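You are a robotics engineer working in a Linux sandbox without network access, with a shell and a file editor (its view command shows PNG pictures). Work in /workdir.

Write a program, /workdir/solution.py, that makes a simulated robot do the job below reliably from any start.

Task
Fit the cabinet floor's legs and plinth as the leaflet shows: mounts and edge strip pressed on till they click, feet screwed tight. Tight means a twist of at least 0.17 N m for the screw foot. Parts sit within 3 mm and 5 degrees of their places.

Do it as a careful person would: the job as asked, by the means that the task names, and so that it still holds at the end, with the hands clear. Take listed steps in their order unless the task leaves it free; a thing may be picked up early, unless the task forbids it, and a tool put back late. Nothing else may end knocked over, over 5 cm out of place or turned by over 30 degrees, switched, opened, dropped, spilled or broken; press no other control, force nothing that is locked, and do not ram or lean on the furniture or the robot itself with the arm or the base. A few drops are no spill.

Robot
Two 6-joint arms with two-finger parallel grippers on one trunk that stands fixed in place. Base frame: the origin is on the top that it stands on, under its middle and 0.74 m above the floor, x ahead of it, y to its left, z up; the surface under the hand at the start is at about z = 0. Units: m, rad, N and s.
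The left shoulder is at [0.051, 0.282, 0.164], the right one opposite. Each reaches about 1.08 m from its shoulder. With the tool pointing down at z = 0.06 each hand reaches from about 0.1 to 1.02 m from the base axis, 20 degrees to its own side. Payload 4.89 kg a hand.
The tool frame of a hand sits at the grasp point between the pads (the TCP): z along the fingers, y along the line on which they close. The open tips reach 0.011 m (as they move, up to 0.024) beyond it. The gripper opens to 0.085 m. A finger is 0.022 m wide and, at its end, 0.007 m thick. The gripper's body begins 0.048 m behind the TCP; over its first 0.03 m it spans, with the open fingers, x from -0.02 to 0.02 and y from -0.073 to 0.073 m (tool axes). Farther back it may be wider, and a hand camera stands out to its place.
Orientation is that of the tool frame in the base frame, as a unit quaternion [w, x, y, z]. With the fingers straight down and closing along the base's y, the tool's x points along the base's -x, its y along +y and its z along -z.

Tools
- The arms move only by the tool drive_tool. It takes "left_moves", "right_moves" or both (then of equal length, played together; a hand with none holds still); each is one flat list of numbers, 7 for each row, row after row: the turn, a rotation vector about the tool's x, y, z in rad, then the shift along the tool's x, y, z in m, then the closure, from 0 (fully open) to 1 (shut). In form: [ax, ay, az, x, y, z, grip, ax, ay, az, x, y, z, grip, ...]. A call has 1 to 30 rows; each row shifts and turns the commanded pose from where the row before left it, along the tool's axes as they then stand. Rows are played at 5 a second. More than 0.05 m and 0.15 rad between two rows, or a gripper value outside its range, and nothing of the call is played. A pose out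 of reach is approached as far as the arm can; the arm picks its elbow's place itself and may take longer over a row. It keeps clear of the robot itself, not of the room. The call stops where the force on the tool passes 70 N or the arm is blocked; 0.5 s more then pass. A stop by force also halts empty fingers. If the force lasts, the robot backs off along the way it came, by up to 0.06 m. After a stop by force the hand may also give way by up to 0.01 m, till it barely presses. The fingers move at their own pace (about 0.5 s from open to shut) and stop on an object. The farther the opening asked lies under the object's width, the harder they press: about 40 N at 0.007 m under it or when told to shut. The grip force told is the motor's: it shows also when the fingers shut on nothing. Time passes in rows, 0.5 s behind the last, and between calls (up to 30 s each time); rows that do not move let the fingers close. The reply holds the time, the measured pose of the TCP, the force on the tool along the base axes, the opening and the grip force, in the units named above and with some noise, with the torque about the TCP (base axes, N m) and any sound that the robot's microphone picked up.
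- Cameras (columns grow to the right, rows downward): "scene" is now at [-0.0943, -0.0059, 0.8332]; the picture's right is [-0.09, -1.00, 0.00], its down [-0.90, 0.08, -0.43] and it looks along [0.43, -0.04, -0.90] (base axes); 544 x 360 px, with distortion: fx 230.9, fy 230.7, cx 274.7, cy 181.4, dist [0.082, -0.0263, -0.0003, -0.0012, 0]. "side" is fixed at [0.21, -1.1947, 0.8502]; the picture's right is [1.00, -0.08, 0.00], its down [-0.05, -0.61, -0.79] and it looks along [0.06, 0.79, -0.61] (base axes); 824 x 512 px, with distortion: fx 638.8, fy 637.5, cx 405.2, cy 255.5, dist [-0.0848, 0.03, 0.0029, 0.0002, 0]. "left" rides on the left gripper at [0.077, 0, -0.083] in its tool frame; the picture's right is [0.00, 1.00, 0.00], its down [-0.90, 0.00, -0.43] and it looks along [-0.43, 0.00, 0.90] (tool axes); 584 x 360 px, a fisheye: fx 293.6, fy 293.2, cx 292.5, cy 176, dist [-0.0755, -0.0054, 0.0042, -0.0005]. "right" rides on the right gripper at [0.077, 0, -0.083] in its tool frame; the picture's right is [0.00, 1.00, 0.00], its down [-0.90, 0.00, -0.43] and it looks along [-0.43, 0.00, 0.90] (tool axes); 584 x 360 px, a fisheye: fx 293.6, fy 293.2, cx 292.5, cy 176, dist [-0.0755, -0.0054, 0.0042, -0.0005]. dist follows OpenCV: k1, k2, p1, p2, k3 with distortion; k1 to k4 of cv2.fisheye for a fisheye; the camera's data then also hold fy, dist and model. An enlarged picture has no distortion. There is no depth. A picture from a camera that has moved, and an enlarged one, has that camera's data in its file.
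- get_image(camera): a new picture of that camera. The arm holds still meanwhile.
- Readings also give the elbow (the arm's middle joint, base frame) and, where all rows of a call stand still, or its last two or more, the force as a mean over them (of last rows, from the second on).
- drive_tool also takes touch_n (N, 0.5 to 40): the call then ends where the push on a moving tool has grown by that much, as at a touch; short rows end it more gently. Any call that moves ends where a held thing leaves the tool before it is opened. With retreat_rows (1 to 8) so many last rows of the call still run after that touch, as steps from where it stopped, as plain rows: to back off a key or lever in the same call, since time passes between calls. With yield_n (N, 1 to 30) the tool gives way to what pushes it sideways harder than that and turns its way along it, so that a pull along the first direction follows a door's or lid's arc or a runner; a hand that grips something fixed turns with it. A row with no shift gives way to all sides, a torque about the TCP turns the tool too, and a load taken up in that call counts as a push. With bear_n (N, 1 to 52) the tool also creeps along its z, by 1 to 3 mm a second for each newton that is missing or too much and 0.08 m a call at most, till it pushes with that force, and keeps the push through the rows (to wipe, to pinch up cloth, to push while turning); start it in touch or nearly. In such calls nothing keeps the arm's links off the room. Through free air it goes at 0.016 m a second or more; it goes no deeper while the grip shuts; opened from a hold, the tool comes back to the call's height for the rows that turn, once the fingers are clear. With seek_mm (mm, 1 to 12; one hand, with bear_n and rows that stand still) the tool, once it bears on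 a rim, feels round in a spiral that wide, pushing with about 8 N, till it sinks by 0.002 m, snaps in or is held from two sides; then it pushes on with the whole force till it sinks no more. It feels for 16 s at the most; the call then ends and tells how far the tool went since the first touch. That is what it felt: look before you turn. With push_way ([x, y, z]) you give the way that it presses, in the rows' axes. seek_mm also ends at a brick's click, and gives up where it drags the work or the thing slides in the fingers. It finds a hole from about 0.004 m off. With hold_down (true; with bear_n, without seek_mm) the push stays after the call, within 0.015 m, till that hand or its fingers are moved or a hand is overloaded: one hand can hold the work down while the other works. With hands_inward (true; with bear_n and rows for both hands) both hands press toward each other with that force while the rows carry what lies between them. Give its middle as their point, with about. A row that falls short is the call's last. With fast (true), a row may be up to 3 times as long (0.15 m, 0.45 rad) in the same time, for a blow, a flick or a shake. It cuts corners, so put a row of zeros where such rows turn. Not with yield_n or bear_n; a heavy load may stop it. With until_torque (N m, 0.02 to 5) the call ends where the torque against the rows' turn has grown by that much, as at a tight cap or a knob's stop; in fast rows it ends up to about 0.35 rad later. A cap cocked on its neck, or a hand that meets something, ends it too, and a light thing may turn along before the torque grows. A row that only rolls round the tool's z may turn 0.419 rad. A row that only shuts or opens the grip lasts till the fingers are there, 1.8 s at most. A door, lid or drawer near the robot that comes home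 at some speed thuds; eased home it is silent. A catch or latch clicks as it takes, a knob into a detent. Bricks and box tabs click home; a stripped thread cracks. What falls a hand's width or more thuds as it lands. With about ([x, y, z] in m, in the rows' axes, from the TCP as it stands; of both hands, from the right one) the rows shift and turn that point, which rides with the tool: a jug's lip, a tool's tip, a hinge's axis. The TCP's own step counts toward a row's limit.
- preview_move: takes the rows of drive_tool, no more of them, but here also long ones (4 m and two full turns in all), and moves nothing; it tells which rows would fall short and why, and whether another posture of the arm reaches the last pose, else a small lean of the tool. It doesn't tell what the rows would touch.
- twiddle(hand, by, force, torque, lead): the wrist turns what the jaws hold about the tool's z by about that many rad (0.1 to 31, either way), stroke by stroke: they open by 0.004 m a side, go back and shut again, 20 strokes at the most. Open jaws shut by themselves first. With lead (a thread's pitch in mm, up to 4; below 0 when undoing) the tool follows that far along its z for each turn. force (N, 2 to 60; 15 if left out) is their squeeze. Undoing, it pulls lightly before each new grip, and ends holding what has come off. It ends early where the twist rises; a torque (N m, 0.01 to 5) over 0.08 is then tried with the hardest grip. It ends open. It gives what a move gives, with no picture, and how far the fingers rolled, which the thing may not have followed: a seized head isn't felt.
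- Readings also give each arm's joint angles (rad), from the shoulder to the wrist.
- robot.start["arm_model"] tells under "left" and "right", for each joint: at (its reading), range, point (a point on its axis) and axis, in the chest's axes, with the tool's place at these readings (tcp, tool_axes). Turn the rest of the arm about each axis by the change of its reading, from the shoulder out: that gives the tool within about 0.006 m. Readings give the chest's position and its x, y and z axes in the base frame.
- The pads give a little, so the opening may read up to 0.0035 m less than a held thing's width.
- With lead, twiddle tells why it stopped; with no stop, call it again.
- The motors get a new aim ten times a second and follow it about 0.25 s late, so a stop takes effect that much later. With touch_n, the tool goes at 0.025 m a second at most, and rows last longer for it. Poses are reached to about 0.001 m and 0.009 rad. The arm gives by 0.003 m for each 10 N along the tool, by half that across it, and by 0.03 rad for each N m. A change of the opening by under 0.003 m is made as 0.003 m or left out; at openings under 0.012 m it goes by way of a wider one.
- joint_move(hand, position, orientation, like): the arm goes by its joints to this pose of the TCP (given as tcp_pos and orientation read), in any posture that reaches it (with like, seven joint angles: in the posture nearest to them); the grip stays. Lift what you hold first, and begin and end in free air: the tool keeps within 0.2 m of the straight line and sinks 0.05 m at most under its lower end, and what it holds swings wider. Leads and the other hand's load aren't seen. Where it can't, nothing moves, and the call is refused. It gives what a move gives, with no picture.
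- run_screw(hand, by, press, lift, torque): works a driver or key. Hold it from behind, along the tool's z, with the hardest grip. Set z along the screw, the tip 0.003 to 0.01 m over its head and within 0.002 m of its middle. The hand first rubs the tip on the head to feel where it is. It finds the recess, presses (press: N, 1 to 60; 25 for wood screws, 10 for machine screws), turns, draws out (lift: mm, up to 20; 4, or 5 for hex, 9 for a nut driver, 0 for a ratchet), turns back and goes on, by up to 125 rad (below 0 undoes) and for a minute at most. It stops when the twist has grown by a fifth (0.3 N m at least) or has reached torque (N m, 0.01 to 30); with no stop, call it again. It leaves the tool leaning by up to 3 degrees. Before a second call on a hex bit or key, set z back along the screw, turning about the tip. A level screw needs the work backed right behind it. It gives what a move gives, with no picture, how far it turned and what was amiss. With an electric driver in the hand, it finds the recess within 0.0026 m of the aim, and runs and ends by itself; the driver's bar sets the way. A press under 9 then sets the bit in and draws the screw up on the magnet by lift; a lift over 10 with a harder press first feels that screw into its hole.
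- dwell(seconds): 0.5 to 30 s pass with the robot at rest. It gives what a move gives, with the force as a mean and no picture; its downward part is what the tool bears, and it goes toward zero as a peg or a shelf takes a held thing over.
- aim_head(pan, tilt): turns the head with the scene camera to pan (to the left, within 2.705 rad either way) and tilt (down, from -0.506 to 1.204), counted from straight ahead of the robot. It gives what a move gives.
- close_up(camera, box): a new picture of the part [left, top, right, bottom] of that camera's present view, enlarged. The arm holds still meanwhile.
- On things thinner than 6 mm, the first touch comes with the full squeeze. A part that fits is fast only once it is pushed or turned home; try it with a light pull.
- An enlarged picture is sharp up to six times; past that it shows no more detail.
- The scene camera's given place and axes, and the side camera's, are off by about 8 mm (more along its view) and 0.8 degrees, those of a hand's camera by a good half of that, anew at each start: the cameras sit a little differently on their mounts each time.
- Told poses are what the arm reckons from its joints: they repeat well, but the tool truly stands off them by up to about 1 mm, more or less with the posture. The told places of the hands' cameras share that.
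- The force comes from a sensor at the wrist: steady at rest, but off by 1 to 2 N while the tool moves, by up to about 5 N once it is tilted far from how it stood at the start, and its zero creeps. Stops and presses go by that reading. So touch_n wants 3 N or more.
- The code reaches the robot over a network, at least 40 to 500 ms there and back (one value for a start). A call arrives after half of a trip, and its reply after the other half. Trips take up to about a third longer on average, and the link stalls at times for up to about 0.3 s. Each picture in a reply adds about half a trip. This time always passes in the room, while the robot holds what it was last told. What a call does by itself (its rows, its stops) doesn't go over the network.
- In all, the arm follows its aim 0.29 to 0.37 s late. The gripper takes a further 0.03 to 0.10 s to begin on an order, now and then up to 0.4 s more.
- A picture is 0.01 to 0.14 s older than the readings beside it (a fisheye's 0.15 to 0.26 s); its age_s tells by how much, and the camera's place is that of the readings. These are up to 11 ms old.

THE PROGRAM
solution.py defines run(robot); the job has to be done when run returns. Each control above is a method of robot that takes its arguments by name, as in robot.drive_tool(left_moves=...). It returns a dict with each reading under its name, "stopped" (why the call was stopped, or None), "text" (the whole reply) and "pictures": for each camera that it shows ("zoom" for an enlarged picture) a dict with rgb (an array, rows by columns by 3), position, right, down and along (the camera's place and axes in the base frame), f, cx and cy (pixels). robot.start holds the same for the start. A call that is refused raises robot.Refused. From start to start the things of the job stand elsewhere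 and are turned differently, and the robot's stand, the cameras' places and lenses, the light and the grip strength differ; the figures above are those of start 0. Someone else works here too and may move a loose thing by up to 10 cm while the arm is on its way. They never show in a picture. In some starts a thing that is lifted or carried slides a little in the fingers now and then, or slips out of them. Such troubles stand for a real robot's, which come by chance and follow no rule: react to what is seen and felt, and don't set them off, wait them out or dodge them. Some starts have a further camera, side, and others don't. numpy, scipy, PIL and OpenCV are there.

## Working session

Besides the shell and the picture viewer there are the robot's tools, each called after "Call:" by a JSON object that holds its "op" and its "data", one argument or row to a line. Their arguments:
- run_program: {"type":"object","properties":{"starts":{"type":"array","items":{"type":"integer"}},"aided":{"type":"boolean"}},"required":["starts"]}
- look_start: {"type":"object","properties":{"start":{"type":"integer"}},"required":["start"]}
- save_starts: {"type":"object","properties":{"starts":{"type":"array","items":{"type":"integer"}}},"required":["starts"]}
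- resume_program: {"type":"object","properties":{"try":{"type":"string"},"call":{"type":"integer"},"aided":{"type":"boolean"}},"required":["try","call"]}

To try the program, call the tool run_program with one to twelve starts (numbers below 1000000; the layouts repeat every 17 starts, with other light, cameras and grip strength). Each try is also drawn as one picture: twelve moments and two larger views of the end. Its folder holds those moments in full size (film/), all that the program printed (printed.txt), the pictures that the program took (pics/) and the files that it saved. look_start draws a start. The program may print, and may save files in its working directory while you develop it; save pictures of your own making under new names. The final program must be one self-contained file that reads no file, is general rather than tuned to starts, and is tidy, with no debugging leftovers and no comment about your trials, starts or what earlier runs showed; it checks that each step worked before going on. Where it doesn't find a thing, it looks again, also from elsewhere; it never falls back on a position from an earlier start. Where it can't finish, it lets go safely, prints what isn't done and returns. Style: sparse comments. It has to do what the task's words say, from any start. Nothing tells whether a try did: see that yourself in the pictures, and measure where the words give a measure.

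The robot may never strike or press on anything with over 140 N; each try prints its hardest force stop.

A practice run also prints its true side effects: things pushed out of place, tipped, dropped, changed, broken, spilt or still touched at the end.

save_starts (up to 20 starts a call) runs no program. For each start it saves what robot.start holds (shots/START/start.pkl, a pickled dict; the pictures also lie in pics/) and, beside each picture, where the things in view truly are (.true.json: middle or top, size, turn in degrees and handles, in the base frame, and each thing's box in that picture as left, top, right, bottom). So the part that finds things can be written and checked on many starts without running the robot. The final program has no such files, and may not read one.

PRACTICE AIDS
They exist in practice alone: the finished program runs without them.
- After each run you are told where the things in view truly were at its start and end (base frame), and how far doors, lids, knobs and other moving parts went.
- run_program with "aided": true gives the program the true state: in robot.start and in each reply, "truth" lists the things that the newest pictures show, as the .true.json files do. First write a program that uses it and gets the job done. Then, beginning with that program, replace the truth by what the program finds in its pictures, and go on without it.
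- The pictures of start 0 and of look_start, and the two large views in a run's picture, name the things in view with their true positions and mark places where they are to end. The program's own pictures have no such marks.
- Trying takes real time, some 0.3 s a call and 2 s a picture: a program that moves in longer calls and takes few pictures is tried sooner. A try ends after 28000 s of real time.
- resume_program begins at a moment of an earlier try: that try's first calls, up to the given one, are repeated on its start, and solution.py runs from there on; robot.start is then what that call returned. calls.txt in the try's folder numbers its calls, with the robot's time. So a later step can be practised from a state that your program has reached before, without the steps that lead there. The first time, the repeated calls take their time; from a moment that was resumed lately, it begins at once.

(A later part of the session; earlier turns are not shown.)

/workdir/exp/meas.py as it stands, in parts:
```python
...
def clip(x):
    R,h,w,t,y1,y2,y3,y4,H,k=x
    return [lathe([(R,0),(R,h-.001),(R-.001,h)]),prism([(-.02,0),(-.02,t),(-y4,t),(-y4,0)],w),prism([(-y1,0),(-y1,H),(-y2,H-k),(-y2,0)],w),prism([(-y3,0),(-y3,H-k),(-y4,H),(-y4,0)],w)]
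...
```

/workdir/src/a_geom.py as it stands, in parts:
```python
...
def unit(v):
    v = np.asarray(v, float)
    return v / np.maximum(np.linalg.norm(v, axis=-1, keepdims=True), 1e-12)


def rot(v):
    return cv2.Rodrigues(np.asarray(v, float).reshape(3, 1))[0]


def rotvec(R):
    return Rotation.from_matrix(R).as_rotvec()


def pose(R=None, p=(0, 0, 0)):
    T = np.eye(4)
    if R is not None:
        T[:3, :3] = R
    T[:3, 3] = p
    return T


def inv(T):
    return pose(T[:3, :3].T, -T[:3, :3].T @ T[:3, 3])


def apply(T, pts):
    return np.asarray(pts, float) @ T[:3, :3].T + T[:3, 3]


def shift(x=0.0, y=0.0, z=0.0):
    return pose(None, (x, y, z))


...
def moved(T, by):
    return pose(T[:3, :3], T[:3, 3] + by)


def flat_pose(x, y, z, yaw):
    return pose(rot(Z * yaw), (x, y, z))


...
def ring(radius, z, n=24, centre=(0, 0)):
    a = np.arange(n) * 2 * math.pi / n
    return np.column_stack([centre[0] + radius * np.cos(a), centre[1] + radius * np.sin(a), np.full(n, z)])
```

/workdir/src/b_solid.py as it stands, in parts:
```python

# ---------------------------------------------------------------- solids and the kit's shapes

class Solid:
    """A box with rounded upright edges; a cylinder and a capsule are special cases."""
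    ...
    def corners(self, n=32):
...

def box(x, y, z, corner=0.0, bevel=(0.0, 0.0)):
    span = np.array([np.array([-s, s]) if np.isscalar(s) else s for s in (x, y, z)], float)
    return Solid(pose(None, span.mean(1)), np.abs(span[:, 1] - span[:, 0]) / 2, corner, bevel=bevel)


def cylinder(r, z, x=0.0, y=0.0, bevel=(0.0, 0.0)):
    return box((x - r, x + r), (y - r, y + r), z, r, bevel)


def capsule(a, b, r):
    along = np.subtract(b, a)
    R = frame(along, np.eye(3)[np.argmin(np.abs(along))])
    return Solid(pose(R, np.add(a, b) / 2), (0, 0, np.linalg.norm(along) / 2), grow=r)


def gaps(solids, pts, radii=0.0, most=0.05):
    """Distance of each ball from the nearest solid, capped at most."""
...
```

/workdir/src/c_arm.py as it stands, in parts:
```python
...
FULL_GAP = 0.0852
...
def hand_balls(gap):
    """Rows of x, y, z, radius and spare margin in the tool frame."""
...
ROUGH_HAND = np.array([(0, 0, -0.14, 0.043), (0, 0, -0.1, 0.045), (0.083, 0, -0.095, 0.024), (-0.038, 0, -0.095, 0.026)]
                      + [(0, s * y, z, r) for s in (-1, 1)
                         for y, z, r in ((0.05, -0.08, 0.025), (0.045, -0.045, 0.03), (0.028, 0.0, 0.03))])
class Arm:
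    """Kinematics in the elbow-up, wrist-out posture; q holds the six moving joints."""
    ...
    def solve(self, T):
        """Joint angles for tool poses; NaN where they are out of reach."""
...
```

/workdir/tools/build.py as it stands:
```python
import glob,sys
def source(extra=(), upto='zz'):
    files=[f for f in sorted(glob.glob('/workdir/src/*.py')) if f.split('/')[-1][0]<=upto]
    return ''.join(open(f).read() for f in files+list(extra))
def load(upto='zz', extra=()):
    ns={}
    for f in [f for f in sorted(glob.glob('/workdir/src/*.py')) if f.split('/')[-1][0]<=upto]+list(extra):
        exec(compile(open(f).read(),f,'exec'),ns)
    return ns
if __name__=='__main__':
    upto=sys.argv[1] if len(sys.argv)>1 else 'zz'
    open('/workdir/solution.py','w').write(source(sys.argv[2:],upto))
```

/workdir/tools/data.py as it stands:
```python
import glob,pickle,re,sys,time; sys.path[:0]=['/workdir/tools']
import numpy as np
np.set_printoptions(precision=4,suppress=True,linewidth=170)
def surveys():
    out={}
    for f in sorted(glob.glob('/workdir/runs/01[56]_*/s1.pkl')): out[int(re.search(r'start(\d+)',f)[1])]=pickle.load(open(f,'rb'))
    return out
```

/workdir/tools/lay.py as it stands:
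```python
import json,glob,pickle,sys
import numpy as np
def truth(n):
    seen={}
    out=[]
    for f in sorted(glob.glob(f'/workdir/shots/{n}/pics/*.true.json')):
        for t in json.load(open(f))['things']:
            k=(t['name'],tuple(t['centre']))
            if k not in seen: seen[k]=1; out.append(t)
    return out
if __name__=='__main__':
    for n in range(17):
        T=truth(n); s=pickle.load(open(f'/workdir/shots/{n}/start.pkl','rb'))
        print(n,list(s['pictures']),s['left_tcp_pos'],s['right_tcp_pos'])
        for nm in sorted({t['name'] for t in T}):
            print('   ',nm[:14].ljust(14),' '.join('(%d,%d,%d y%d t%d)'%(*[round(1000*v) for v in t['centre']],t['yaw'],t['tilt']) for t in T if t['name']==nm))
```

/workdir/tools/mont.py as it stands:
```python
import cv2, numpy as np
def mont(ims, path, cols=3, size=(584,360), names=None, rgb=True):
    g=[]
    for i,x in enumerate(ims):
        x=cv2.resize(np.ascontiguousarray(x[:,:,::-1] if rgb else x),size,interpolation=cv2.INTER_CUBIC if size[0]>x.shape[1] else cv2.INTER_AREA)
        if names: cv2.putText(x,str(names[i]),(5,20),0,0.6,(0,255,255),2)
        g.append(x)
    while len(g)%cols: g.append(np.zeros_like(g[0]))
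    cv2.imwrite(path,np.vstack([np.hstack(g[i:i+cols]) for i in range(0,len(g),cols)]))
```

```bash
cd /workdir
git init -q 2>/dev/null; printf 'runs/\nshots/\nv/\npics/\nstart0/\n__pycache__/\n*.pkl\n' > .gitignore; git add -A >/dev/null 2>&1; git -c user.name=a -c user.email=a@b commit -qm "exploration" 2>&1 | tail -1
git mv src/d_view.py src/e_view.py 2>/dev/null || mv src/d_view.py src/e_view.py
python - <<'EOF'
import sys; sys.path[:0]=['tools']
from data import *
from mont import mont
D=surveys()
print({n:[(p['side'][0],p['tag'][0]) for p in d['views']] for n,d in list(D.items())[:2]})
print([t for t in D[0]['truth'] if t['name'][:4] in('leaf','tape')])
d=pickle.load(open('runs/004_start0/e1.pkl','rb')); print(list(d))
d2=pickle.load(open('runs/005_start0/e2.pkl','rb')); print(list(d2))
mont([D[0]['views'][i]['rgb'] for i in (0,2,3,4,5,8)],'v/a.png',2)
EOF
```

```text
bash: line 75: git: command not found
{0: [('r', 's'), ('l', 's'), ('l', 's'), ('l', 's'), ('l', 'c'), ('l', 'c'), ('l', 'c'), ('r', 's'), ('r', 's'), ('r', 'c'), ('r', 'c')], 6: [('r', 's'), ('l', 's'), ('l', 's'), ('l', 's'), ('l', 'c'), ('l', 'c'), ('r', 's'), ('r', 's'), ('r', 'c'), ('r', 'c')]}
[{'name': 'leaflet', 'centre': [0.638, -0.111, 0.133], 'size': [0.42, 0.193, 0.265], 'yaw': -95.0, 'tilt': 0, 'foot_top_z': [0.0, 0.265]}, {'name': 'taped screw carton', 'centre': [0.71, -0.6, 0.03], 'size': [0.11, 0.08, 0.06], 'yaw': -98.0, 'tilt': 0, 'foot_top_z': [0.0, 0.06]}]
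['p0', 'p1', 'p2', 'p3', 'p4', 'p5', 'p6', 'm0', 'm1', 'm2', 'c0', 'c1', 'c2', 'f0', 'f1', 'f2', 'c3', 'b0', 'm3', 'f3', 'f4', 'c4']
['g0', 'g1', 'g0.4', 'own0.4', 'g0.6', 'own0.6', 'g1.0', 'own1.0', 'pre', 'held0', 'held1', 'above', 'abovez', 'touch', 'pushed', 'after']
```

View /workdir/v/a.png

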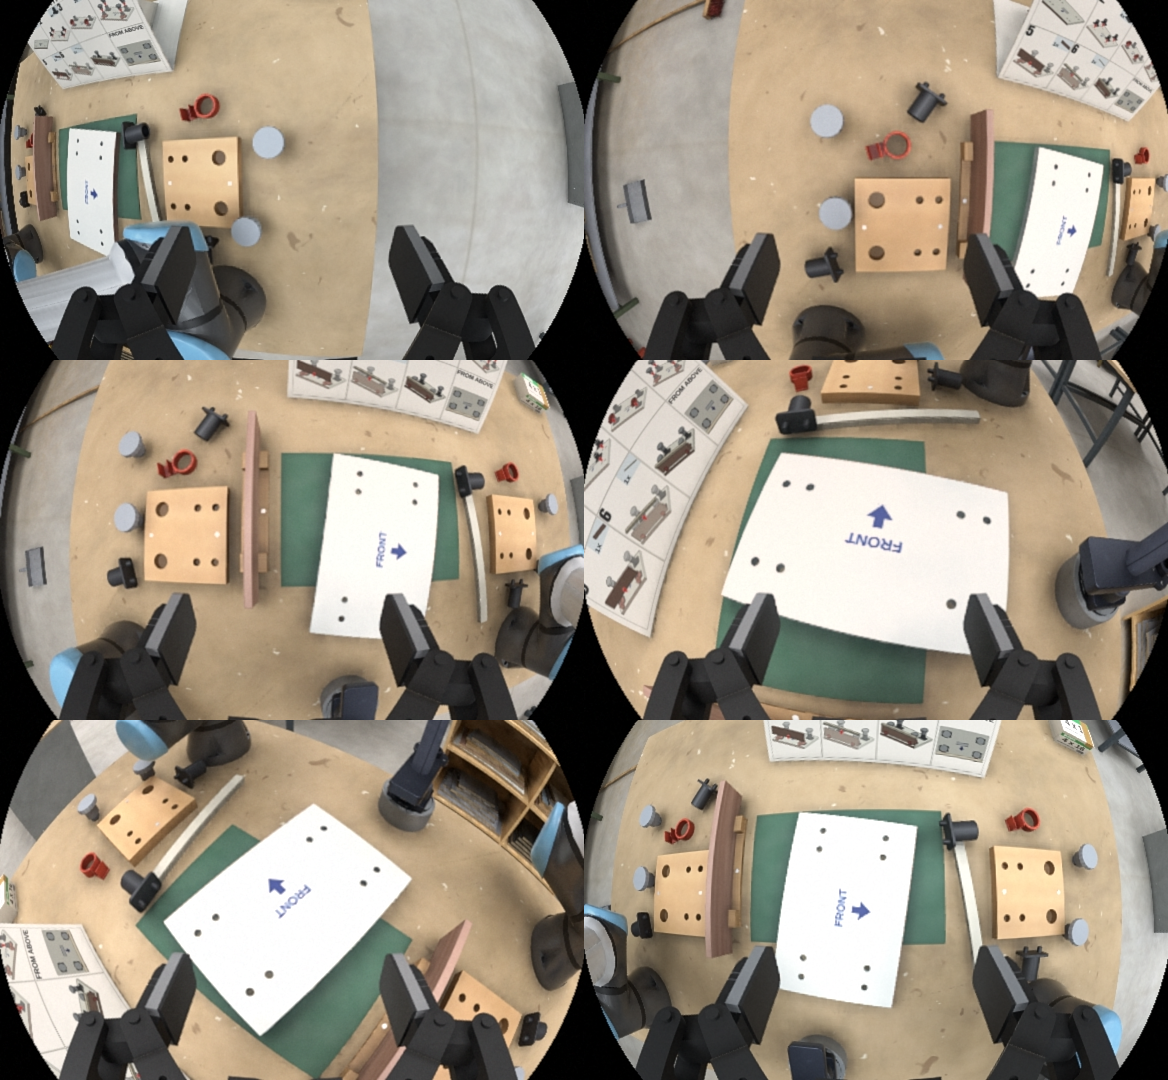

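```bash
cd /workdir && python - <<'EOF'
s=open('src/b_solid.py').read()
s=s.replace("solids and the kit's shapes","solids")
s=s.replace('''

def box(x, y, z''','''
    def edges(self, spacing):
        """Points along all edges, each with the two faces' normals, the outward way and the edge's way."""
        v = self.corners().reshape(-1, 32 if self.corner else 4, 3)
        ahead = np.roll(v, -1, 1)
        sides, cap = unit(np.cross((ahead - v)[:-1], v[1:] - v[:-1])), self.T[:3, 2] + 0 * v[:1]
        faces = np.vstack([-cap, sides, cap])
        a, b, one, other = (np.vstack(pair).reshape(-1, 3) for pair in (
            (v, v[:-1]), (ahead, v[1:]), (faces[:-1], sides), (faces[1:], np.roll(sides, 1, 1))))
        counts = np.ceil(np.linalg.norm(b - a, axis=1) / spacing).astype(int)
        share = np.concatenate([(np.arange(n) + 0.5) / n for n in counts])
        out = np.repeat(np.stack([a, one, other, one + other, b - a], 1), counts, 0)
        out[:, 0] += share[:, None] * out[:, 4]
        return out


def box(x, y, z''')
open('src/b_solid.py','w').write(s)
EOF
cat > src/d_kit.py <<'EOF'


# ---------------------------------------------------------------- the kit and its surroundings

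class Kind:
    def __init__(self, name, colour, solids, period, count=1):
        self.name, self.colour, self.solids, self.period, self.count = name, colour, solids, period, count
        self.corners = [s.corners() for s in solids]
        pts = np.vstack(self.corners)
        self.middle = (pts.min(0) + pts.max(0)) / 2
        self.radius = np.linalg.norm(pts - self.middle, axis=1).max()
        self.edges = np.vstack([s.edges(0.0015 if self.radius < 0.1 else 0.003) for s in solids])
        self.rests = [self.resting(np.eye(3))]

    def resting(self, R, level=0.0):
        """The pose, centred over the origin, in which the thing touches a level surface."""
        T = pose(R, -R @ self.middle)
        return moved(T, Z * (level - apply(T, np.vstack(self.corners))[:, 2].min()))


class Thing:
    def __init__(self, kind, T):
        self.kind, self.T, self.views = kind, T, []

    def centre(self):
        return apply(self.T, self.kind.middle)

    def solids(self, grow=0.0):
        return [s.at(self.T, grow) for s in self.kind.solids]


def tipped(degrees, roll=0.0):
    return rot(X * math.radians(degrees)) @ rot(Z * math.radians(roll))


SEATS = [(x, y) for y in (-0.052, 0.052) for x in (-0.105, 0.105)]
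HOLES = [(x + side, y) for x, y in SEATS for side in (-0.016, 0.016)]

PANEL = Kind("panel", "white", [box(0.15, 0.1, (-0.018, 0))], 2 * math.pi)
MOUNT = Kind("mount", "dark", [box(0.029, 0.021, (0, 0.0045), 0.008), cylinder(0.017, (0.0045, 0.05), bevel=(0, 0.001))]
             + [cylinder(0.005, (-0.011, 0), x, bevel=(0.0017, 0)) for x in (-0.016, 0.016)], math.pi, 4)
CLIP = Kind("clip", "red", [cylinder(0.022, (0, 0.022)), box(0.012, (-0.0486, -0.018), (0, 0.0035)),
                            box(0.012, (-0.0317, -0.028), (0, 0.03)), box(0.012, (-0.049, -0.0448), (0, 0.03))],
            2 * math.pi, 2)
FOOT = Kind("foot", "grey", [cylinder(0.0115, (0, 0.016), bevel=(0.002, 0)), cylinder(0.017, (0.016, 0.044)),
                             cylinder(0.0258, (0.044, 0.056))], 0, 4)
BOARD = Kind("board", "brown", [box(0.148, 0.006, (0, 0.078))], math.pi)
STRIP = Kind("strip", "pale", [box(0.1515, 0.0095, (0, 0.015))], math.pi)


def panel_edges():
    """The top's rim, seen from behind or against the brown front, and the holes."""
    rim = PANEL.edges[(PANEL.edges[:, 0, 2] > -1e-6)]
    rim[rim[:, 0, 1] < -0.0999, 1] = -Z
    way = ring(1, 0, 16)
    return np.vstack([rim] + [np.stack([0.0056 * way + (x, y, 0), 0 * way - Z, 0 * way + Z, -way, np.cross(Z, way)], 1)
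                              for x, y in HOLES])


PANEL.edges = panel_edges()
EOF
cat > src/e_view.py <<'EOF'


# ---------------------------------------------------------------- pictures

def above(value, level, soft):
    return np.clip(0.5 + (value - level) / (2 * soft), 0, 1)


# Each rule takes brightness, redness and yellowness as log ratios, with the bare bench at zero.
COLOURS = {
    "dark": lambda l, a, b: above(-l, 0.3, 0.12) * above(-a - b, 0.22 + 0.2 * np.minimum(l + 0.9, 0), 0.07) * above(a, -0.27, 0.05),
    "grey": lambda l, a, b: above(l, -1.15, 0.25) * above(-a - b, 0.25, 0.08) * above(a, -0.27, 0.05),
    "white": lambda l, a, b: above(l, -0.12, 0.12) * above(-a - b, 0.15, 0.06),
    "pale": lambda l, a, b: above(l, -0.7, 0.2) * above(-a - b, 0.15, 0.06) * above(a, -0.27, 0.05),
    "red": lambda l, a, b: above(a - 0.3 * np.abs(b), 0.27 - 0.05 * l, 0.08),
    "brown": lambda l, a, b: above(a - b, 0.08, 0.04) * above(a, 0.0, 0.04) * above(-a, -0.33 + 0.08 * l, 0.06),
    "orange": lambda l, a, b: above(b + 0.06 * l, 0.06, 0.03) * above(b - 0.6 * a, 0.0, 0.04),
}


class Eye:
    """How a hand's camera really sits, relative to where it is said to be."""

    def __init__(self):
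        self.T, self.tone = np.eye(4), np.array([5.24, 0.13, 0.23])


class View:
    """A picture with its camera's place; the robot's own body is masked out."""

    def __init__(self, picture, eye, robot=()):
        u, _, vt = np.linalg.svd(np.column_stack([picture["right"], picture["down"], picture["along"]]))
        self.told, self.eye, self.maps = pose(u @ vt, picture["position"]), eye, {}
        self.focal = np.array([picture["f"], picture.get("fy", picture["f"])])
        self.centre = np.array([picture["cx"], picture["cy"]])
        self.bend = picture["dist"] if picture.get("model") == "fisheye" else None
        self.rgb = cv2.GaussianBlur(np.asarray(picture["rgb"], np.float32), (0, 0), 0.7)
        self.open = np.zeros(self.rgb.shape[:2], np.float32)
        cv2.circle(self.open, np.int32(self.centre), int(0.95 * self.focal[0]) if self.bend is not None else 2000, 1, -1)
        self.open[:2] = self.open[-2:] = self.open[:, :2] = self.open[:, -2:] = 0
        self.mask(robot)
        r, g, b = cv2.split(np.log(self.rgb + 4))
        self.shades = np.dstack([g, r - g, g - b])
        some = self.shades[::3, ::3].reshape(-1, 3)
        bench = some[(some[:, 0] > 4.3) & (np.abs(some[:, 1] - 0.14) < 0.09) & (np.abs(some[:, 2] - 0.27) < 0.14)]
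        if len(bench) > 0.04 * len(some) and self.bend is not None:
            eye.tone = np.median(bench, 0)
        self.shades -= eye.tone.astype(np.float32)

    @property
    def T(self):
        return self.told @ self.eye.T

    def project(self, pts):
        T = self.T
        c = (pts - T[:3, 3]) @ T[:3, :3]
        if self.bend is None:
            return c[..., :2] / np.maximum(c[..., 2:], 1e-3) * self.focal + self.centre
        r = np.hypot(c[..., 0], c[..., 1]) + 1e-12
        t = np.minimum(np.arctan2(r, c[..., 2]), 1.6)
        return c[..., :2] * (t * np.polyval([*self.bend[::-1], 1], t * t) / r)[..., None] * self.focal + self.centre

    def mask(self, capsules):
        for s in capsules:
            beads = apply(s.T, np.outer(np.linspace(-1, 1, 1 + math.ceil(4 * s.half[2] / s.grow)), s.half))
            way = beads - self.T[:3, 3]
            far = np.linalg.norm(way, axis=1)
            for uv, d, ahead in zip(self.project(beads), far, way @ self.T[:3, 2]):
                if ahead > 0.2 * d and d > 1.2 * s.grow:
                    cv2.circle(self.open, np.int32(uv.round()), int(self.focal[0] * math.asin(s.grow / d) + 4), 0, -1)

    def colour(self, name):
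        if name not in self.maps:
            self.maps[name] = COLOURS[name](*cv2.split(self.shades)).astype(np.float32)
        return self.maps[name]


def sample(image, uv):
    uv = np.asarray(uv, np.float32)
    out = cv2.remap(image, uv.reshape(len(uv), -1, 2), None, cv2.INTER_LINEAR)
    return out.reshape(uv.shape[:-1] + image.shape[2:])


RAY = 0.003 + 0.3 * np.linspace(0, 1, 36) ** 2.2


def hidden(pts, camera, solids, steps=RAY):
    """Whether a solid lies on the line of sight to each point."""
    if not len(pts) or not solids:
        return np.zeros(len(pts), bool)
    way = camera - pts
    steps = np.minimum(steps, np.linalg.norm(way, axis=1, keepdims=True))
    return (gaps(solids, pts[:, None] + unit(way)[:, None] * steps[..., None], most=1e-4) < 0).any(1)
EOF
cat > src/f_fit.py <<'EOF'


# ---------------------------------------------------------------- fitting a shape to the edges in pictures

def outline(thing, view, others):
    """The visible points of a thing's outline, with the outward way of each in the picture."""
    camera, e = view.T[:3, 3], thing.kind.edges
    facing = np.einsum("ijk,ik->ij", e[:, 1:3], apply(inv(thing.T), camera) - e[:, 0]) > 0
    e = e[facing[:, 0] != facing[:, 1]] @ thing.T[:3, :3].T
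    pts = e[:, 0] + thing.T[:3, 3]
    if len(pts):
        uv = view.project(pts)
        keep = np.unique(np.floor(uv / 3) @ (1, 4096), return_index=True)[1]
        keep = keep[sample(view.open, uv[keep]) > 0.99]
        e, pts = e[keep], pts[keep]
    out = unit(np.cross(camera - pts, e[:, 4]))
    out *= np.sign((out * e[:, 3]).sum(1))[:, None]
    keep = ~hidden(pts, camera, others)
    if len(thing.kind.solids) > 1:
        keep &= ~hidden(pts + 0.0012 * out, camera, thing.solids(), np.arange(-0.06, 0.06, 0.003))
    pts, along, out = pts[keep], unit(e[keep, 4]), out[keep]
    uv = view.project(pts)
    normal = unit((view.project(pts + 1e-4 * along) - uv)[:, ::-1] * (1, -1))
    return pts, normal * np.sign(((view.project(pts + 1e-4 * out) - uv) * normal).sum(1))[:, None]


def find_edges(view, pts, normal, colour, reach):
    """Offset, in pixels along each normal, of the best step out of the colour; NaN where there is none."""
    reach = np.clip(reach * view.focal[0] / np.linalg.norm(pts - view.T[:3, 3], axis=1, keepdims=True), 2.5, 30)
    s = np.arange(-int(reach.max()) - 4, int(reach.max()) + 5)
    uv = view.project(pts)[:, None] + normal[:, None] * s[:, None]
    step = np.linalg.norm(np.gradient(sample(view.rgb, uv), axis=1), axis=2)
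    inside, clear = sample(view.colour(colour), uv), sample(view.open, uv)
    before, after = (np.roll(inside, 2 * k, 1) + np.roll(inside, 3 * k, 1) for k in (1, -1))
    peak = (step >= np.roll(step, 1, 1)) & (step > np.roll(step, -1, 1)) & (np.abs(s) <= reach) & (clear > 0.99)
    score = peak * np.sqrt(step) * before / 2 * (1 - 0.35 * after) * np.exp(-0.7 * (s / reach) ** 2)
    i, j = np.arange(len(pts)), np.clip(score.argmax(1), 1, len(s) - 2)
    a, b, c = step[i, j - 1], step[i, j], step[i, j + 1]
    return np.where((score[i, j] > 0.5) & (b > 2.5), s[j] + (a - c) / np.minimum(2 * (a - 2 * b + c), -1e-6), np.nan), reach[:, 0]


def fit(things, views, others, spread, reach=0.008, axes=np.eye(3), eyes=()):
    """Moves the things as one body onto their edges. spread is the doubt beforehand: three turns and three
    shifts in the given axes. Any eyes are calibrated as well. Returns, for each view, the points that were
    looked for and those that were found."""
    first = 6 + 6 * len(eyes)
    doubt = np.r_[spread, [0.01, 0.01, 0.01, 0.005, 0.005, 0.005] * len(eyes), [0.0004, 0.0004, 0.0004, 0.4] * len(views)]
    x, counts = np.zeros(len(doubt)), np.zeros((len(views), 2))
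    for stage, span in enumerate(reach * np.array([1, 0.7, 0.4, 0.2, 0.1, 0.1])):
        rows, misses, scales, weights, owner = [], [], [], [], []
        pivot = things[0].centre()
        counts[:] = 0
        for k, view in enumerate(views):
            for thing in things:
                pts, normal = outline(thing, view, others + [s for t in things if t is not thing for s in t.solids()])
                if len(pts) < 3:
                    continue
                slope = np.column_stack([((view.project(pts + 1e-5 * d) - view.project(pts)) * normal).sum(1) * 1e5
                                         for d in np.eye(3)])
                miss, pixels = find_edges(view, pts, normal, thing.kind.colour, span)
                J = np.zeros((len(pts), len(x)))
                J[:, :6] = np.hstack([np.cross(pts - pivot, slope) @ axes, slope @ axes])
                if view.eye in eyes:
                    R, at = view.T[:3, :3], 6 + 6 * eyes.index(view.eye)
                    J[:, at:at + 6] = -np.hstack([np.cross(pts - view.T[:3, 3], slope) @ R, slope @ R])
                J[:, first + 4 * k:][:, :4] = np.column_stack([slope, np.full(len(pts), thing is things[0])])
                ok = ~np.isnan(miss)
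                counts[k, 0] += len(pts)
                rows.append(J[ok])
                misses.append((miss - J[:, first:] @ x[first:])[ok])
                scales.append(np.maximum(0.25 * pixels[ok], 0.6))
                weights.append(np.full(ok.sum(), 4 * min(1, 40 / len(pts))))
                owner.append(np.full(ok.sum(), k))
        if not rows:
            break
        J, miss, scale, weight, owner = map(np.concatenate, (rows, misses, scales, weights, owner))
        step = np.zeros(len(x))
        for _ in range(5):
            w = weight * (0.6 / scale) ** 2 / (1 + ((miss - J @ step) / scale) ** 2)
            step = np.linalg.solve(J.T @ (J * w[:, None]) + np.diag(doubt ** -2), J.T @ (w * miss) - x / doubt ** 2)
        x += step
        counts[:, 1] = np.bincount(owner, np.abs(miss - J @ step) < 1.2, len(views))
        change = shift(*pivot) @ pose(rot(axes @ step[:3]), axes @ step[3:6]) @ shift(*-pivot)
        for thing in things:
            thing.T = change @ thing.T
        for eye, d in zip(eyes, step[6:first].reshape(-1, 6)):
            eye.T = eye.T @ pose(rot(d[:3]), d[3:])
    return counts
EOF
cat > tools/dev.py <<'EOF'
import sys,os; sys.path[:0]=['/workdir/tools']
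from data import *
from mont import mont
import build; globals().update(build.load())
from lay import truth
KINDS={'cabinet':PANEL,'leg mount':MOUNT,'plinth clip':CLIP,'screw foot':FOOT,'plinth board':BOARD,'plinth edge':STRIP}
def true_things(tr):
    out=[]
    for t in tr:
        for k,K in KINDS.items():
            if t['name'].startswith(k):
                T=flat_pose(*t['centre'],math.radians(t['yaw']))@pose(tipped(t['tilt']))@shift(*-K.middle)
                if not any(o.kind is K and np.linalg.norm(o.centre()-t['centre'])<0.012 for o in out): out.append(Thing(K,T))
    return out
def robot_mask(arms,q,side,gap=FULL_GAP):
    out=[capsule((0,0,0),(-0.1,0,0.85),0.045),capsule((0,0,0.01),(0,0,0.08),0.05)]
    for s,a in arms.items():
        T,links=a.links(q[s])
        out+=[capsule(p[0],r[0],rad*0.85) for p,r,rad in links[:9 if s!=side else 6]]+[capsule(a.shoulder*(1,1,0.1),a.shoulder,0.065)]
        b=ROUGH_HAND if s!=side else hand_balls(gap)
        out+=[Solid(T[0]@shift(*r[:3]),(0,0,0),grow=r[3]) for r in b if r[0]<0.04 or s!=side]
    return out
def survey_views(n,d):
    st=pickle.load(open(f'/workdir/shots/{n%17}/start.pkl','rb')); arms={s:Arm(s,st) for s in('left','right')}; eyes={s:Eye() for s in arms}
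    V=[View(p,eyes[p['side']],robot_mask(arms,p['q'],p['side'])) for p in d['views']]
    for v,p in zip(V,d['views']): v.tag=p['tag']
    return V,eyes
def draw(v,things,others=(),z=1,mask=True):
    im=np.clip(v.rgb,0,255); 
    if mask: im=im*(1-(1-v.open[...,None])*np.array([0.5,0.5,0]))+(1-v.open[...,None])*np.array([0,0,50])
    im=cv2.resize(np.clip(im,0,255).astype(np.uint8),None,fx=z,fy=z,interpolation=cv2.INTER_CUBIC)
    for t in things:
        pts,n=outline(t,v,list(others)+[s for o in things if o is not t for s in o.solids()])
        for u in (v.project(pts)+0.5)*z-0.5: cv2.circle(im,np.int32(u*8),7,(0,255,0) if t.kind.colour in('dark','red','brown') else (255,0,255),-1,cv2.LINE_AA,3)
    return im
EOF
cat > exp/t1.py <<'EOF'
import sys; sys.path[:0]=['tools']
from dev import *
D=surveys(); out={}
for n,d in D.items():
    V,eyes=survey_views(n,d); TH=true_things(d['truth']); P=[t for t in TH if t.kind is PANEL][0]; T0=P.T.copy()
    oth=[s for t in TH if t is not P for s in t.solids()]
    t=time.time(); c=fit([P],V,oth,[0.02,0.02,0.1,0.01,0.01,0.002],0.012,eyes=list(eyes.values())); c=fit([P],V,oth,[0.02,0.02,0.1,0.01,0.01,0.002],0.005,eyes=list(eyes.values()))
    print(n,'%.1fs'%(time.time()-t),'sup %.2f'%(c[:,1].sum()/c[:,0].sum()),'d',((P.T[:3,3]-T0[:3,3])*1000).round(1),np.degrees(rotvec(P.T[:3,:3]@T0[:3,:3].T)).round(1),*[np.r_[np.degrees(rotvec(e.T[:3,:3])),e.T[:3,3]*1000].round(1) for e in eyes.values()])
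    out[n]={s:e.T for s,e in eyes.items()}
    if n==0: mont([draw(V[i],TH) for i in (0,2,3,4,5,8)],'v/a.png',2)
pickle.dump(out,open('exp/eyes.pkl','wb'))
EOF
python exp/t1.py
```

```text
0 0.4s sup 0.99 d [-0.1  0.2  0.7] [-0.  -0.1 -0.3] [ 0.2  0.2 -0.   2.8 -3.7 -6.8] [ 0.2  0.6 -0.1 -1.2  0.6 -1.3]
6 0.4s sup 0.99 d [ 0.5 -0.3 -0.5] [ 0.1 -0.1  0.1] [ 0.3  0.2 -0.4 -2.2 -2.8 -0.9] [-0.3 -0.1 -0.7 -1.4  3.6 -0.5]
9 0.4s sup 0.99 d [-0.5 -0.9 -0.4] [-0.   0.3  0.3] [-0.2 -0.1  0.3  2.8 -2.2 -7.7] [-0.2  0.3  0.4 -2.2  1.5 -6.7]
18 0.3s sup 0.98 d [ 0.5  0.1 -1.2] [-0.1 -0.2  0. ] [ 0.4  0.3 -0.1  3.1 -0.3  4.1] [  0.    0.2  -0.4   0.7  -0.6 -11.5]
19 0.3s sup 0.99 d [-1.7 -0.1  0.5] [-0.1 -0.5 -0.1] [ -0.    0.2  -0.   -0.5  -2.4 -13.7] [-0.1  0.1 -0.6 -0.2  0.4 -7.2]
20 0.3s sup 0.99 d [ 0.1 -0.8  0.4] [-0.   0.1 -0.1] [ 0.1 -0.2 -0.3  2.9  0.8  8.8] [-0.6 -0.6 -0.2  3.   1.1  2.4]
21 0.3s sup 0.99 d [-0.  -0.5  0.3] [-0.1 -0.1  0. ] [-0.   0.3  0.1 -0.6  3.5 -0.9] [ 0.2  0.  -0.4 -2.  -1.6 -4.1]
22 0.4s sup 0.98 d [ 0.5  0.2 -0.5] [0.  0.1 0. ] [-0.2 -0.1  0.4 -7.4  1.5  4.2] [ 0.4  0.1 -0.3 -2.   1.5 -7. ]
24 0.3s sup 0.99 d [-0.5  1.3  0.6] [-0.1 -0.3 -0.3] [ 0.   0.5 -0.3 -4.2  1.3  2.8] [ 0.1  0.1  0.1 -2.3  2.6  3.8]
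25 0.4s sup 0.99 d [-0.5  0.5  0.2] [-0.1  0.1  0. ] [ 0.2 -0.  -0.1  2.4 -1.6 -2.5] [-0.3  0.1  0.2  1.2 -1.  -6.1]
27 0.3s sup 0.99 d [ 1.   0.3 -4.6] [-0.1 -0.2  0.5] [ 0.3  0.3  0.1  3.1  3.7 -8.2] [-0.3 -0.6  0.6  6.1  4.   1.8]
28 0.3s sup 0.96 d [-0.  -0.3  0. ] [ 0.  -0.  -0.5] [ 0.2  0.7 -0.6  0.9  4.1 -0.3] [-0.   0.1 -0.5 -5.2 -0.9  3. ]
29 0.3s sup 0.99 d [-0.8 -0.6  1.2] [0. 0. 0.] [-0.4  0.3  0.8 -1.5  1.1 -4. ] [-0.   0.4 -0.7  2.6  5.5 -1.8]
30 0.4s sup 0.98 d [-1.1 -0.5 -0.2] [-0.1 -0.2  0.3] [-0.3  0.1  0.2 -7.2 -1.   3.3] [ 0.2  0.  -0.   5.7 -0.6  4.2]
31 0.4s sup 0.99 d [ 0.5  0.2 -0.7] [-0.  -0.   0.4] [ 0.6  0.3  0.2 -4.5  0.8 -5.5] [ 0.2 -0.4  0.1  1.4 -2.7  5.4]
```

View /workdir/v/a.png

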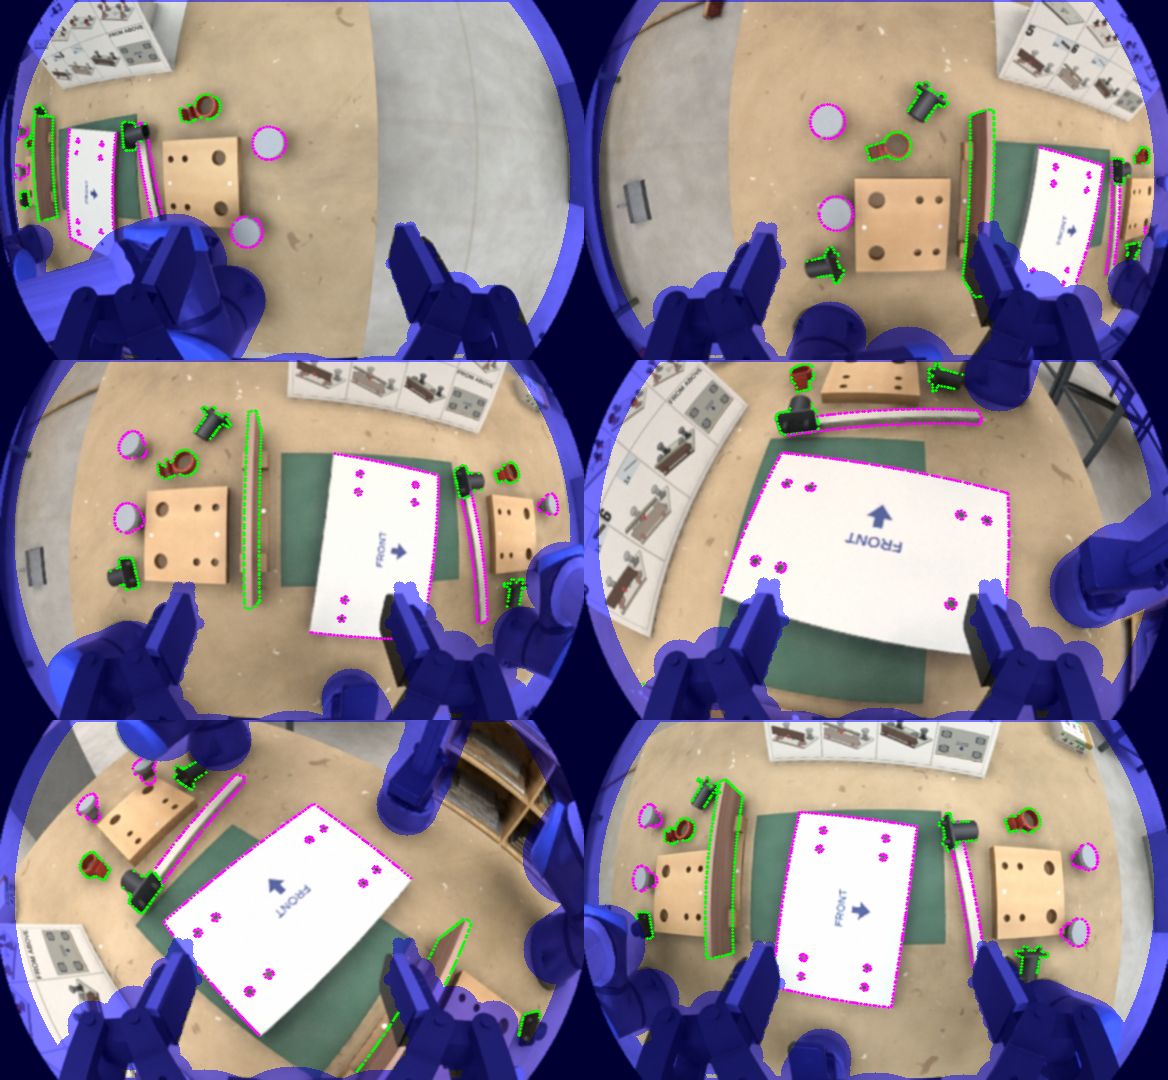

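```bash
cd /workdir && cat > exp/t2.py <<'EOF'
import sys; sys.path[:0]=['tools']
from dev import *
D=surveys()
for n,d in D.items():
    V,eyes=survey_views(n,d); TH=true_things(d['truth']); P=[t for t in TH if t.kind is PANEL][0]; T0=P.T.copy()
    oth=[s for t in TH if t is not P for s in t.solids()]; EY=list(eyes.values())
    for r in (0.012,0.005): c=fit([P],V,oth,[0.02,0.02,0.1,0.01,0.01,0.002],r,eyes=EY)
    obs=[]
    for v in V:
        pts,nr=outline(P,v,oth); m,_=find_edges(v,pts,nr,'white',0.002) if len(pts)>3 else (np.zeros(len(pts)),0); ok=np.abs(m)<1.5
        obs.append((apply(inv(P.T),pts[ok]),nr[ok],(v.project(pts)+nr*m[:,None])[ok],v.focal.copy(),v.centre.copy()))
    E0=[e.T.copy() for e in EY]
    def res(x,lens):
        T=P.T@pose(rot(x[:3]),x[3:6]); out=[]
        for k,e in enumerate(EY): e.T=E0[k]@pose(rot(x[6+6*k:9+6*k]),x[9+6*k:12+6*k])
        for i,(v,(p,nr,q,f,c)) in enumerate(zip(V,obs)):
            k=EY.index(v.eye); L=x[18+3*k:21+3*k]*lens; v.focal=f*(1+L[0]); v.centre=c+L[1:]*300
            out.append(((v.project(apply(T,p))-q)*nr).sum(1)+x[24+i]*100)
        return np.r_[np.concatenate(out),x[18:24]*10,x[24:]*100]
    o=[]
    for lens in (0,1):
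        r=least_squares(res,np.zeros(24+len(V)),args=(lens,),x_scale=0.001,loss='soft_l1',f_scale=0.3,max_nfev=8)
        o.append('rms %.3f dz %.1f'%(r.fun.std(),(P.T[2,3]+r.x[5]-0.021)*1000))
    print(n,''.join(v.tag[0] for v in V),o,'f%%',(r.x[[18,21]]*100).round(2),'c',(r.x[[19,20,22,23]]*300).round(1),'bias',np.median(r.x[24:]*100).round(2))
EOF
python exp/t2.py
```

```text
0 sssscccsscc ['rms 0.281 dz 0.5', 'rms 0.274 dz 0.8'] f%% [-0.14 -0.73] c [ 1.7  0.9 -3.5 -0.4] bias 0.34
6 ssssccsscc ['rms 0.297 dz -1.0', 'rms 0.292 dz -0.6'] f%% [-0.14 -0.32] c [ 0.7  1.7 -1.1  1.1] bias 0.41
9 sssscccssccc ['rms 0.300 dz -1.9', 'rms 0.287 dz -1.7'] f%% [-0.11 -0.39] c [ 1.8  2.1 -2.3  4.2] bias 0.44
18 ssssccssccc ['rms 0.250 dz -2.3', 'rms 0.237 dz -1.9'] f%% [ 0.01 -0.57] c [-0.   1.5 -2.5  2.5] bias 0.38
19 ssssccssccc ['rms 0.337 dz 0.9', 'rms 0.314 dz 0.9'] f%% [-0.1  -0.62] c [3.1 0.2 0.9 2.3] bias 0.26
20 sssscsscc ['rms 0.312 dz 0.3', 'rms 0.286 dz -0.4'] f%% [-0.33  0.38] c [ 1.2  3.8 -1.6 -1. ] bias 0.26
21 sssscsscc ['rms 0.280 dz 0.1', 'rms 0.258 dz 0.1'] f%% [-0.73 -0.7 ] c [ 0.8  1.2 -2.   1.1] bias 0.41
22 ssssccsscc ['rms 0.355 dz -0.8', 'rms 0.347 dz -0.3'] f%% [-0.45 -0.03] c [ 3.1  2.9  0.9 -1.6] bias 0.42
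24 sssscsscc ['rms 0.321 dz 0.2', 'rms 0.300 dz 1.5'] f%% [-0.4  -0.79] c [ 3.   3.  -1.  -4.5] bias 0.43
25 ssssccsscc ['rms 0.297 dz 0.1', 'rms 0.288 dz 0.1'] f%% [ 0.45 -0.56] c [-0.5  0.1 -2.1  1.4] bias 0.38
27 sssscsscc ['rms 0.325 dz -4.9', 'rms 0.296 dz -4.0'] f%% [-0.49 -0.71] c [3.8 0.  0.3 3. ] bias 0.46
28 ssssccsscc ['rms 0.256 dz -0.6', 'rms 0.238 dz -0.9'] f%% [-0.65 -0.43] c [ 2.   3.4 -1.7  0.9] bias 0.45
29 sssscsscc ['rms 0.265 dz 1.7', 'rms 0.259 dz 1.7'] f%% [-0.09  0.16] c [ 1.5  0.4 -1.5 -2.6] bias 0.38
30 sssscccssccc ['rms 0.295 dz -0.3', 'rms 0.279 dz -0.2'] f%% [-0.08 -0.8 ] c [ 4.6 -0.8 -1.4  1.1] bias 0.4
31 sssscccssccc ['rms 0.364 dz -1.0', 'rms 0.358 dz -1.1'] f%% [ 0.24 -0.5 ] c [-1.3  0.8 -1.   2. ] bias 0.4
```

```bash
cd /workdir && cat >> tools/dev.py <<'EOF'
def calibrated(n,d):
    st=pickle.load(open(f'/workdir/shots/{n%17}/start.pkl','rb')); arms={s:Arm(s,st) for s in('left','right')}; eyes={s:Eye() for s in arms}
    for s,T in pickle.load(open('/workdir/exp/eyes.pkl','rb'))[n].items(): eyes[s].T=T
    V=[View(p,eyes[p['side']],robot_mask(arms,p['q'],p['side'])) for p in d['views']]
    for v,p in zip(V,d['views']): v.tag=p['tag']
    return V
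def ortho(V,z,x=(-0.1,0.85),y=(-0.75,0.75),res=0.001,grid=0.05):
    gy,gx=np.meshgrid(np.arange(y[1],y[0],-res),np.arange(x[1],x[0],-res)); P=np.dstack([gx,gy,0*gx+z]); acc=0; W=1e-9
    for v in V:
        uv=v.project(P); w=sample(v.open,uv)*(0.4/np.linalg.norm(P-v.T[:3,3],axis=2))**12*((v.T[2,3]-z)/np.linalg.norm(P-v.T[:3,3],axis=2))**20
        acc=acc+sample(v.rgb,uv)*w[...,None]; W=W+w[...,None]
    im=(acc/W).astype(np.uint8)
    if grid:
        for a in np.arange(math.ceil(x[0]/grid)*grid,x[1],grid):
            r=int(round((x[1]-a)/res)); im[min(r,len(im)-1),::4]=(0,0,255); cv2.putText(im,'%d'%round(a*1000),(0,r),0,0.35,(0,0,255))
        for b in np.arange(math.ceil(y[0]/grid)*grid,y[1],grid):
            c=int(round((y[1]-b)/res)); im[::4,min(c,im.shape[1]-1)]=(0,0,255); cv2.putText(im,'%d'%round(b*1000),(c,10),0,0.35,(0,0,255))
    return im
EOF
python - <<'EOF'
import sys; sys.path[:0]=['tools']
from dev import *
D=surveys()
V=calibrated(0,D[0]); a=ortho([v for v in V if v.tag=='survey'],0.024,(0.1,0.8),(-0.7,0.5))
V=calibrated(9,D[9]); b=ortho([v for v in V if v.tag=='survey'],0.024,(0.1,0.6),(-0.6,0.6))
cv2.imwrite('v/a.png',np.vstack([a[:,:1200],b[:,:1200]])[...,::-1])
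EOF
```

```text
(no output)
```

View /workdir/v/a.png

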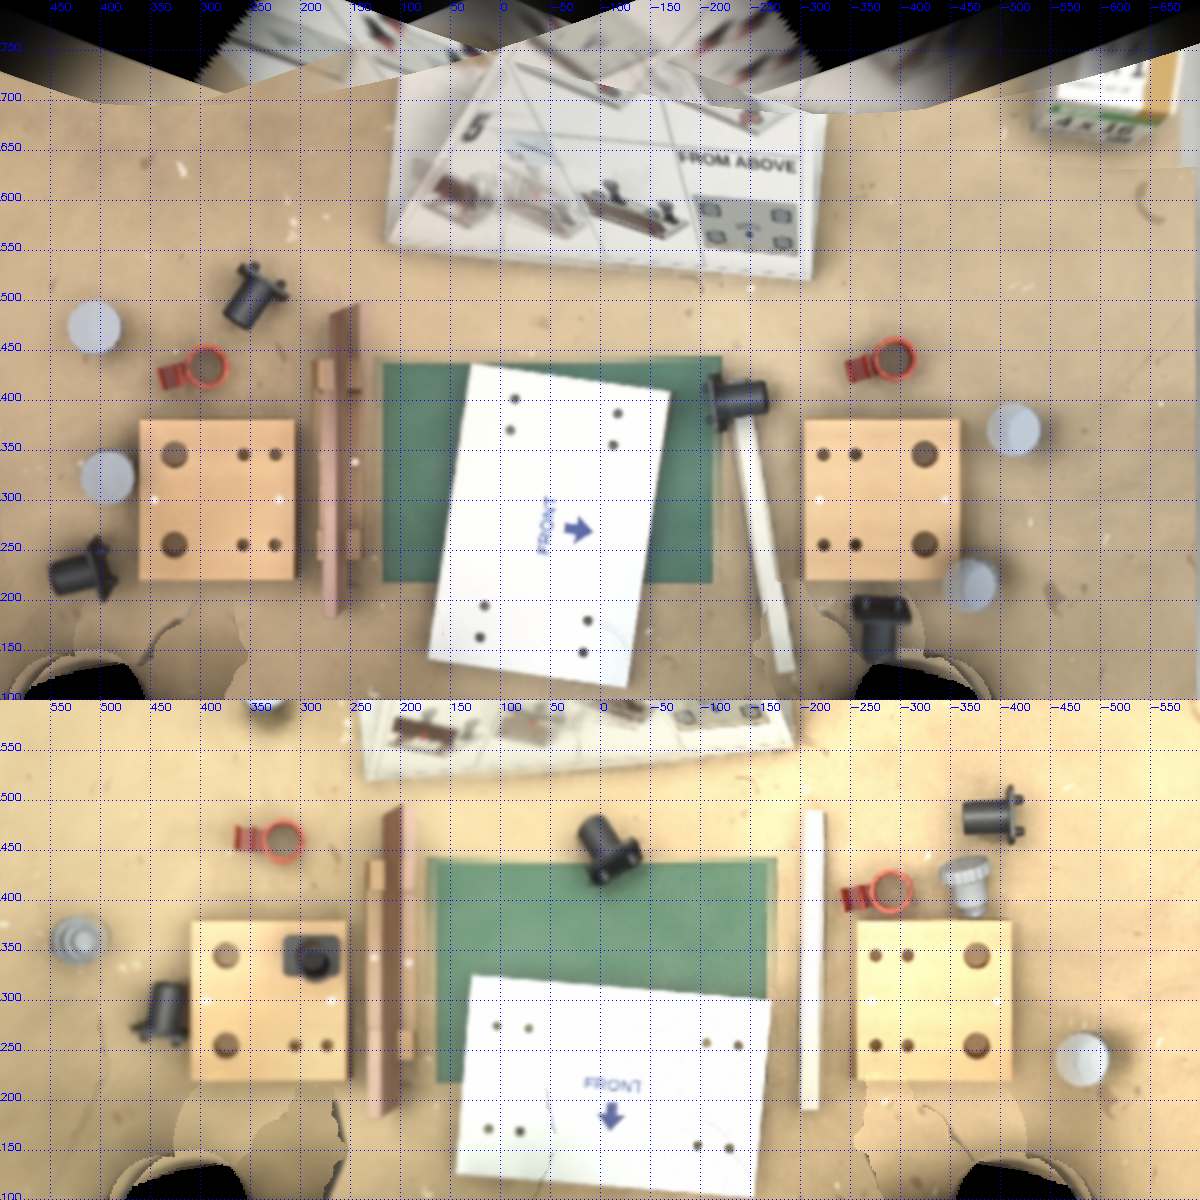

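```bash
cd /workdir && python - <<'EOF'
import sys; sys.path[:0]=['tools']
from dev import *
D=surveys(); ims=[]
for n in (0,9,18,22,24,30):
    V=[v for v in calibrated(n,D[n]) if v.tag=='survey']
    for v in V:
        l,a,b=cv2.split(v.shades); sm=lambda m,s: cv2.GaussianBlur(m,(0,0),s)
        w=((abs(a)<0.1)&(abs(b)<0.15)&(l>-1)&(v.open>0)).astype(np.float32); loc=lambda m: sm(m*w,40)/(sm(w,40)+1e-6)
        v.rgb=np.dstack([128+400*(l-loc(l)),128+1200*(a-loc(a)),128+1200*(b-loc(b))]).clip(0,255).astype(np.float32)
    o=ortho(V,0.024,(0.17,0.47),(-0.65,0.65),0.003,0); ims.append(np.hstack([o[...,k] for k in range(3)]))
im=cv2.cvtColor(np.vstack(ims),cv2.COLOR_GRAY2BGR)
d=pickle.load(open('runs/004_start0/e1.pkl','rb'))
row=np.hstack([cv2.resize(d[k]['rgb'][...,::-1],(430,430)) for k in('b0','c3','c4')]); row=cv2.resize(row,(im.shape[1],430))
cv2.imwrite('v/a.png',np.vstack([im,row]))
EOF
```

```text
(no output)
```

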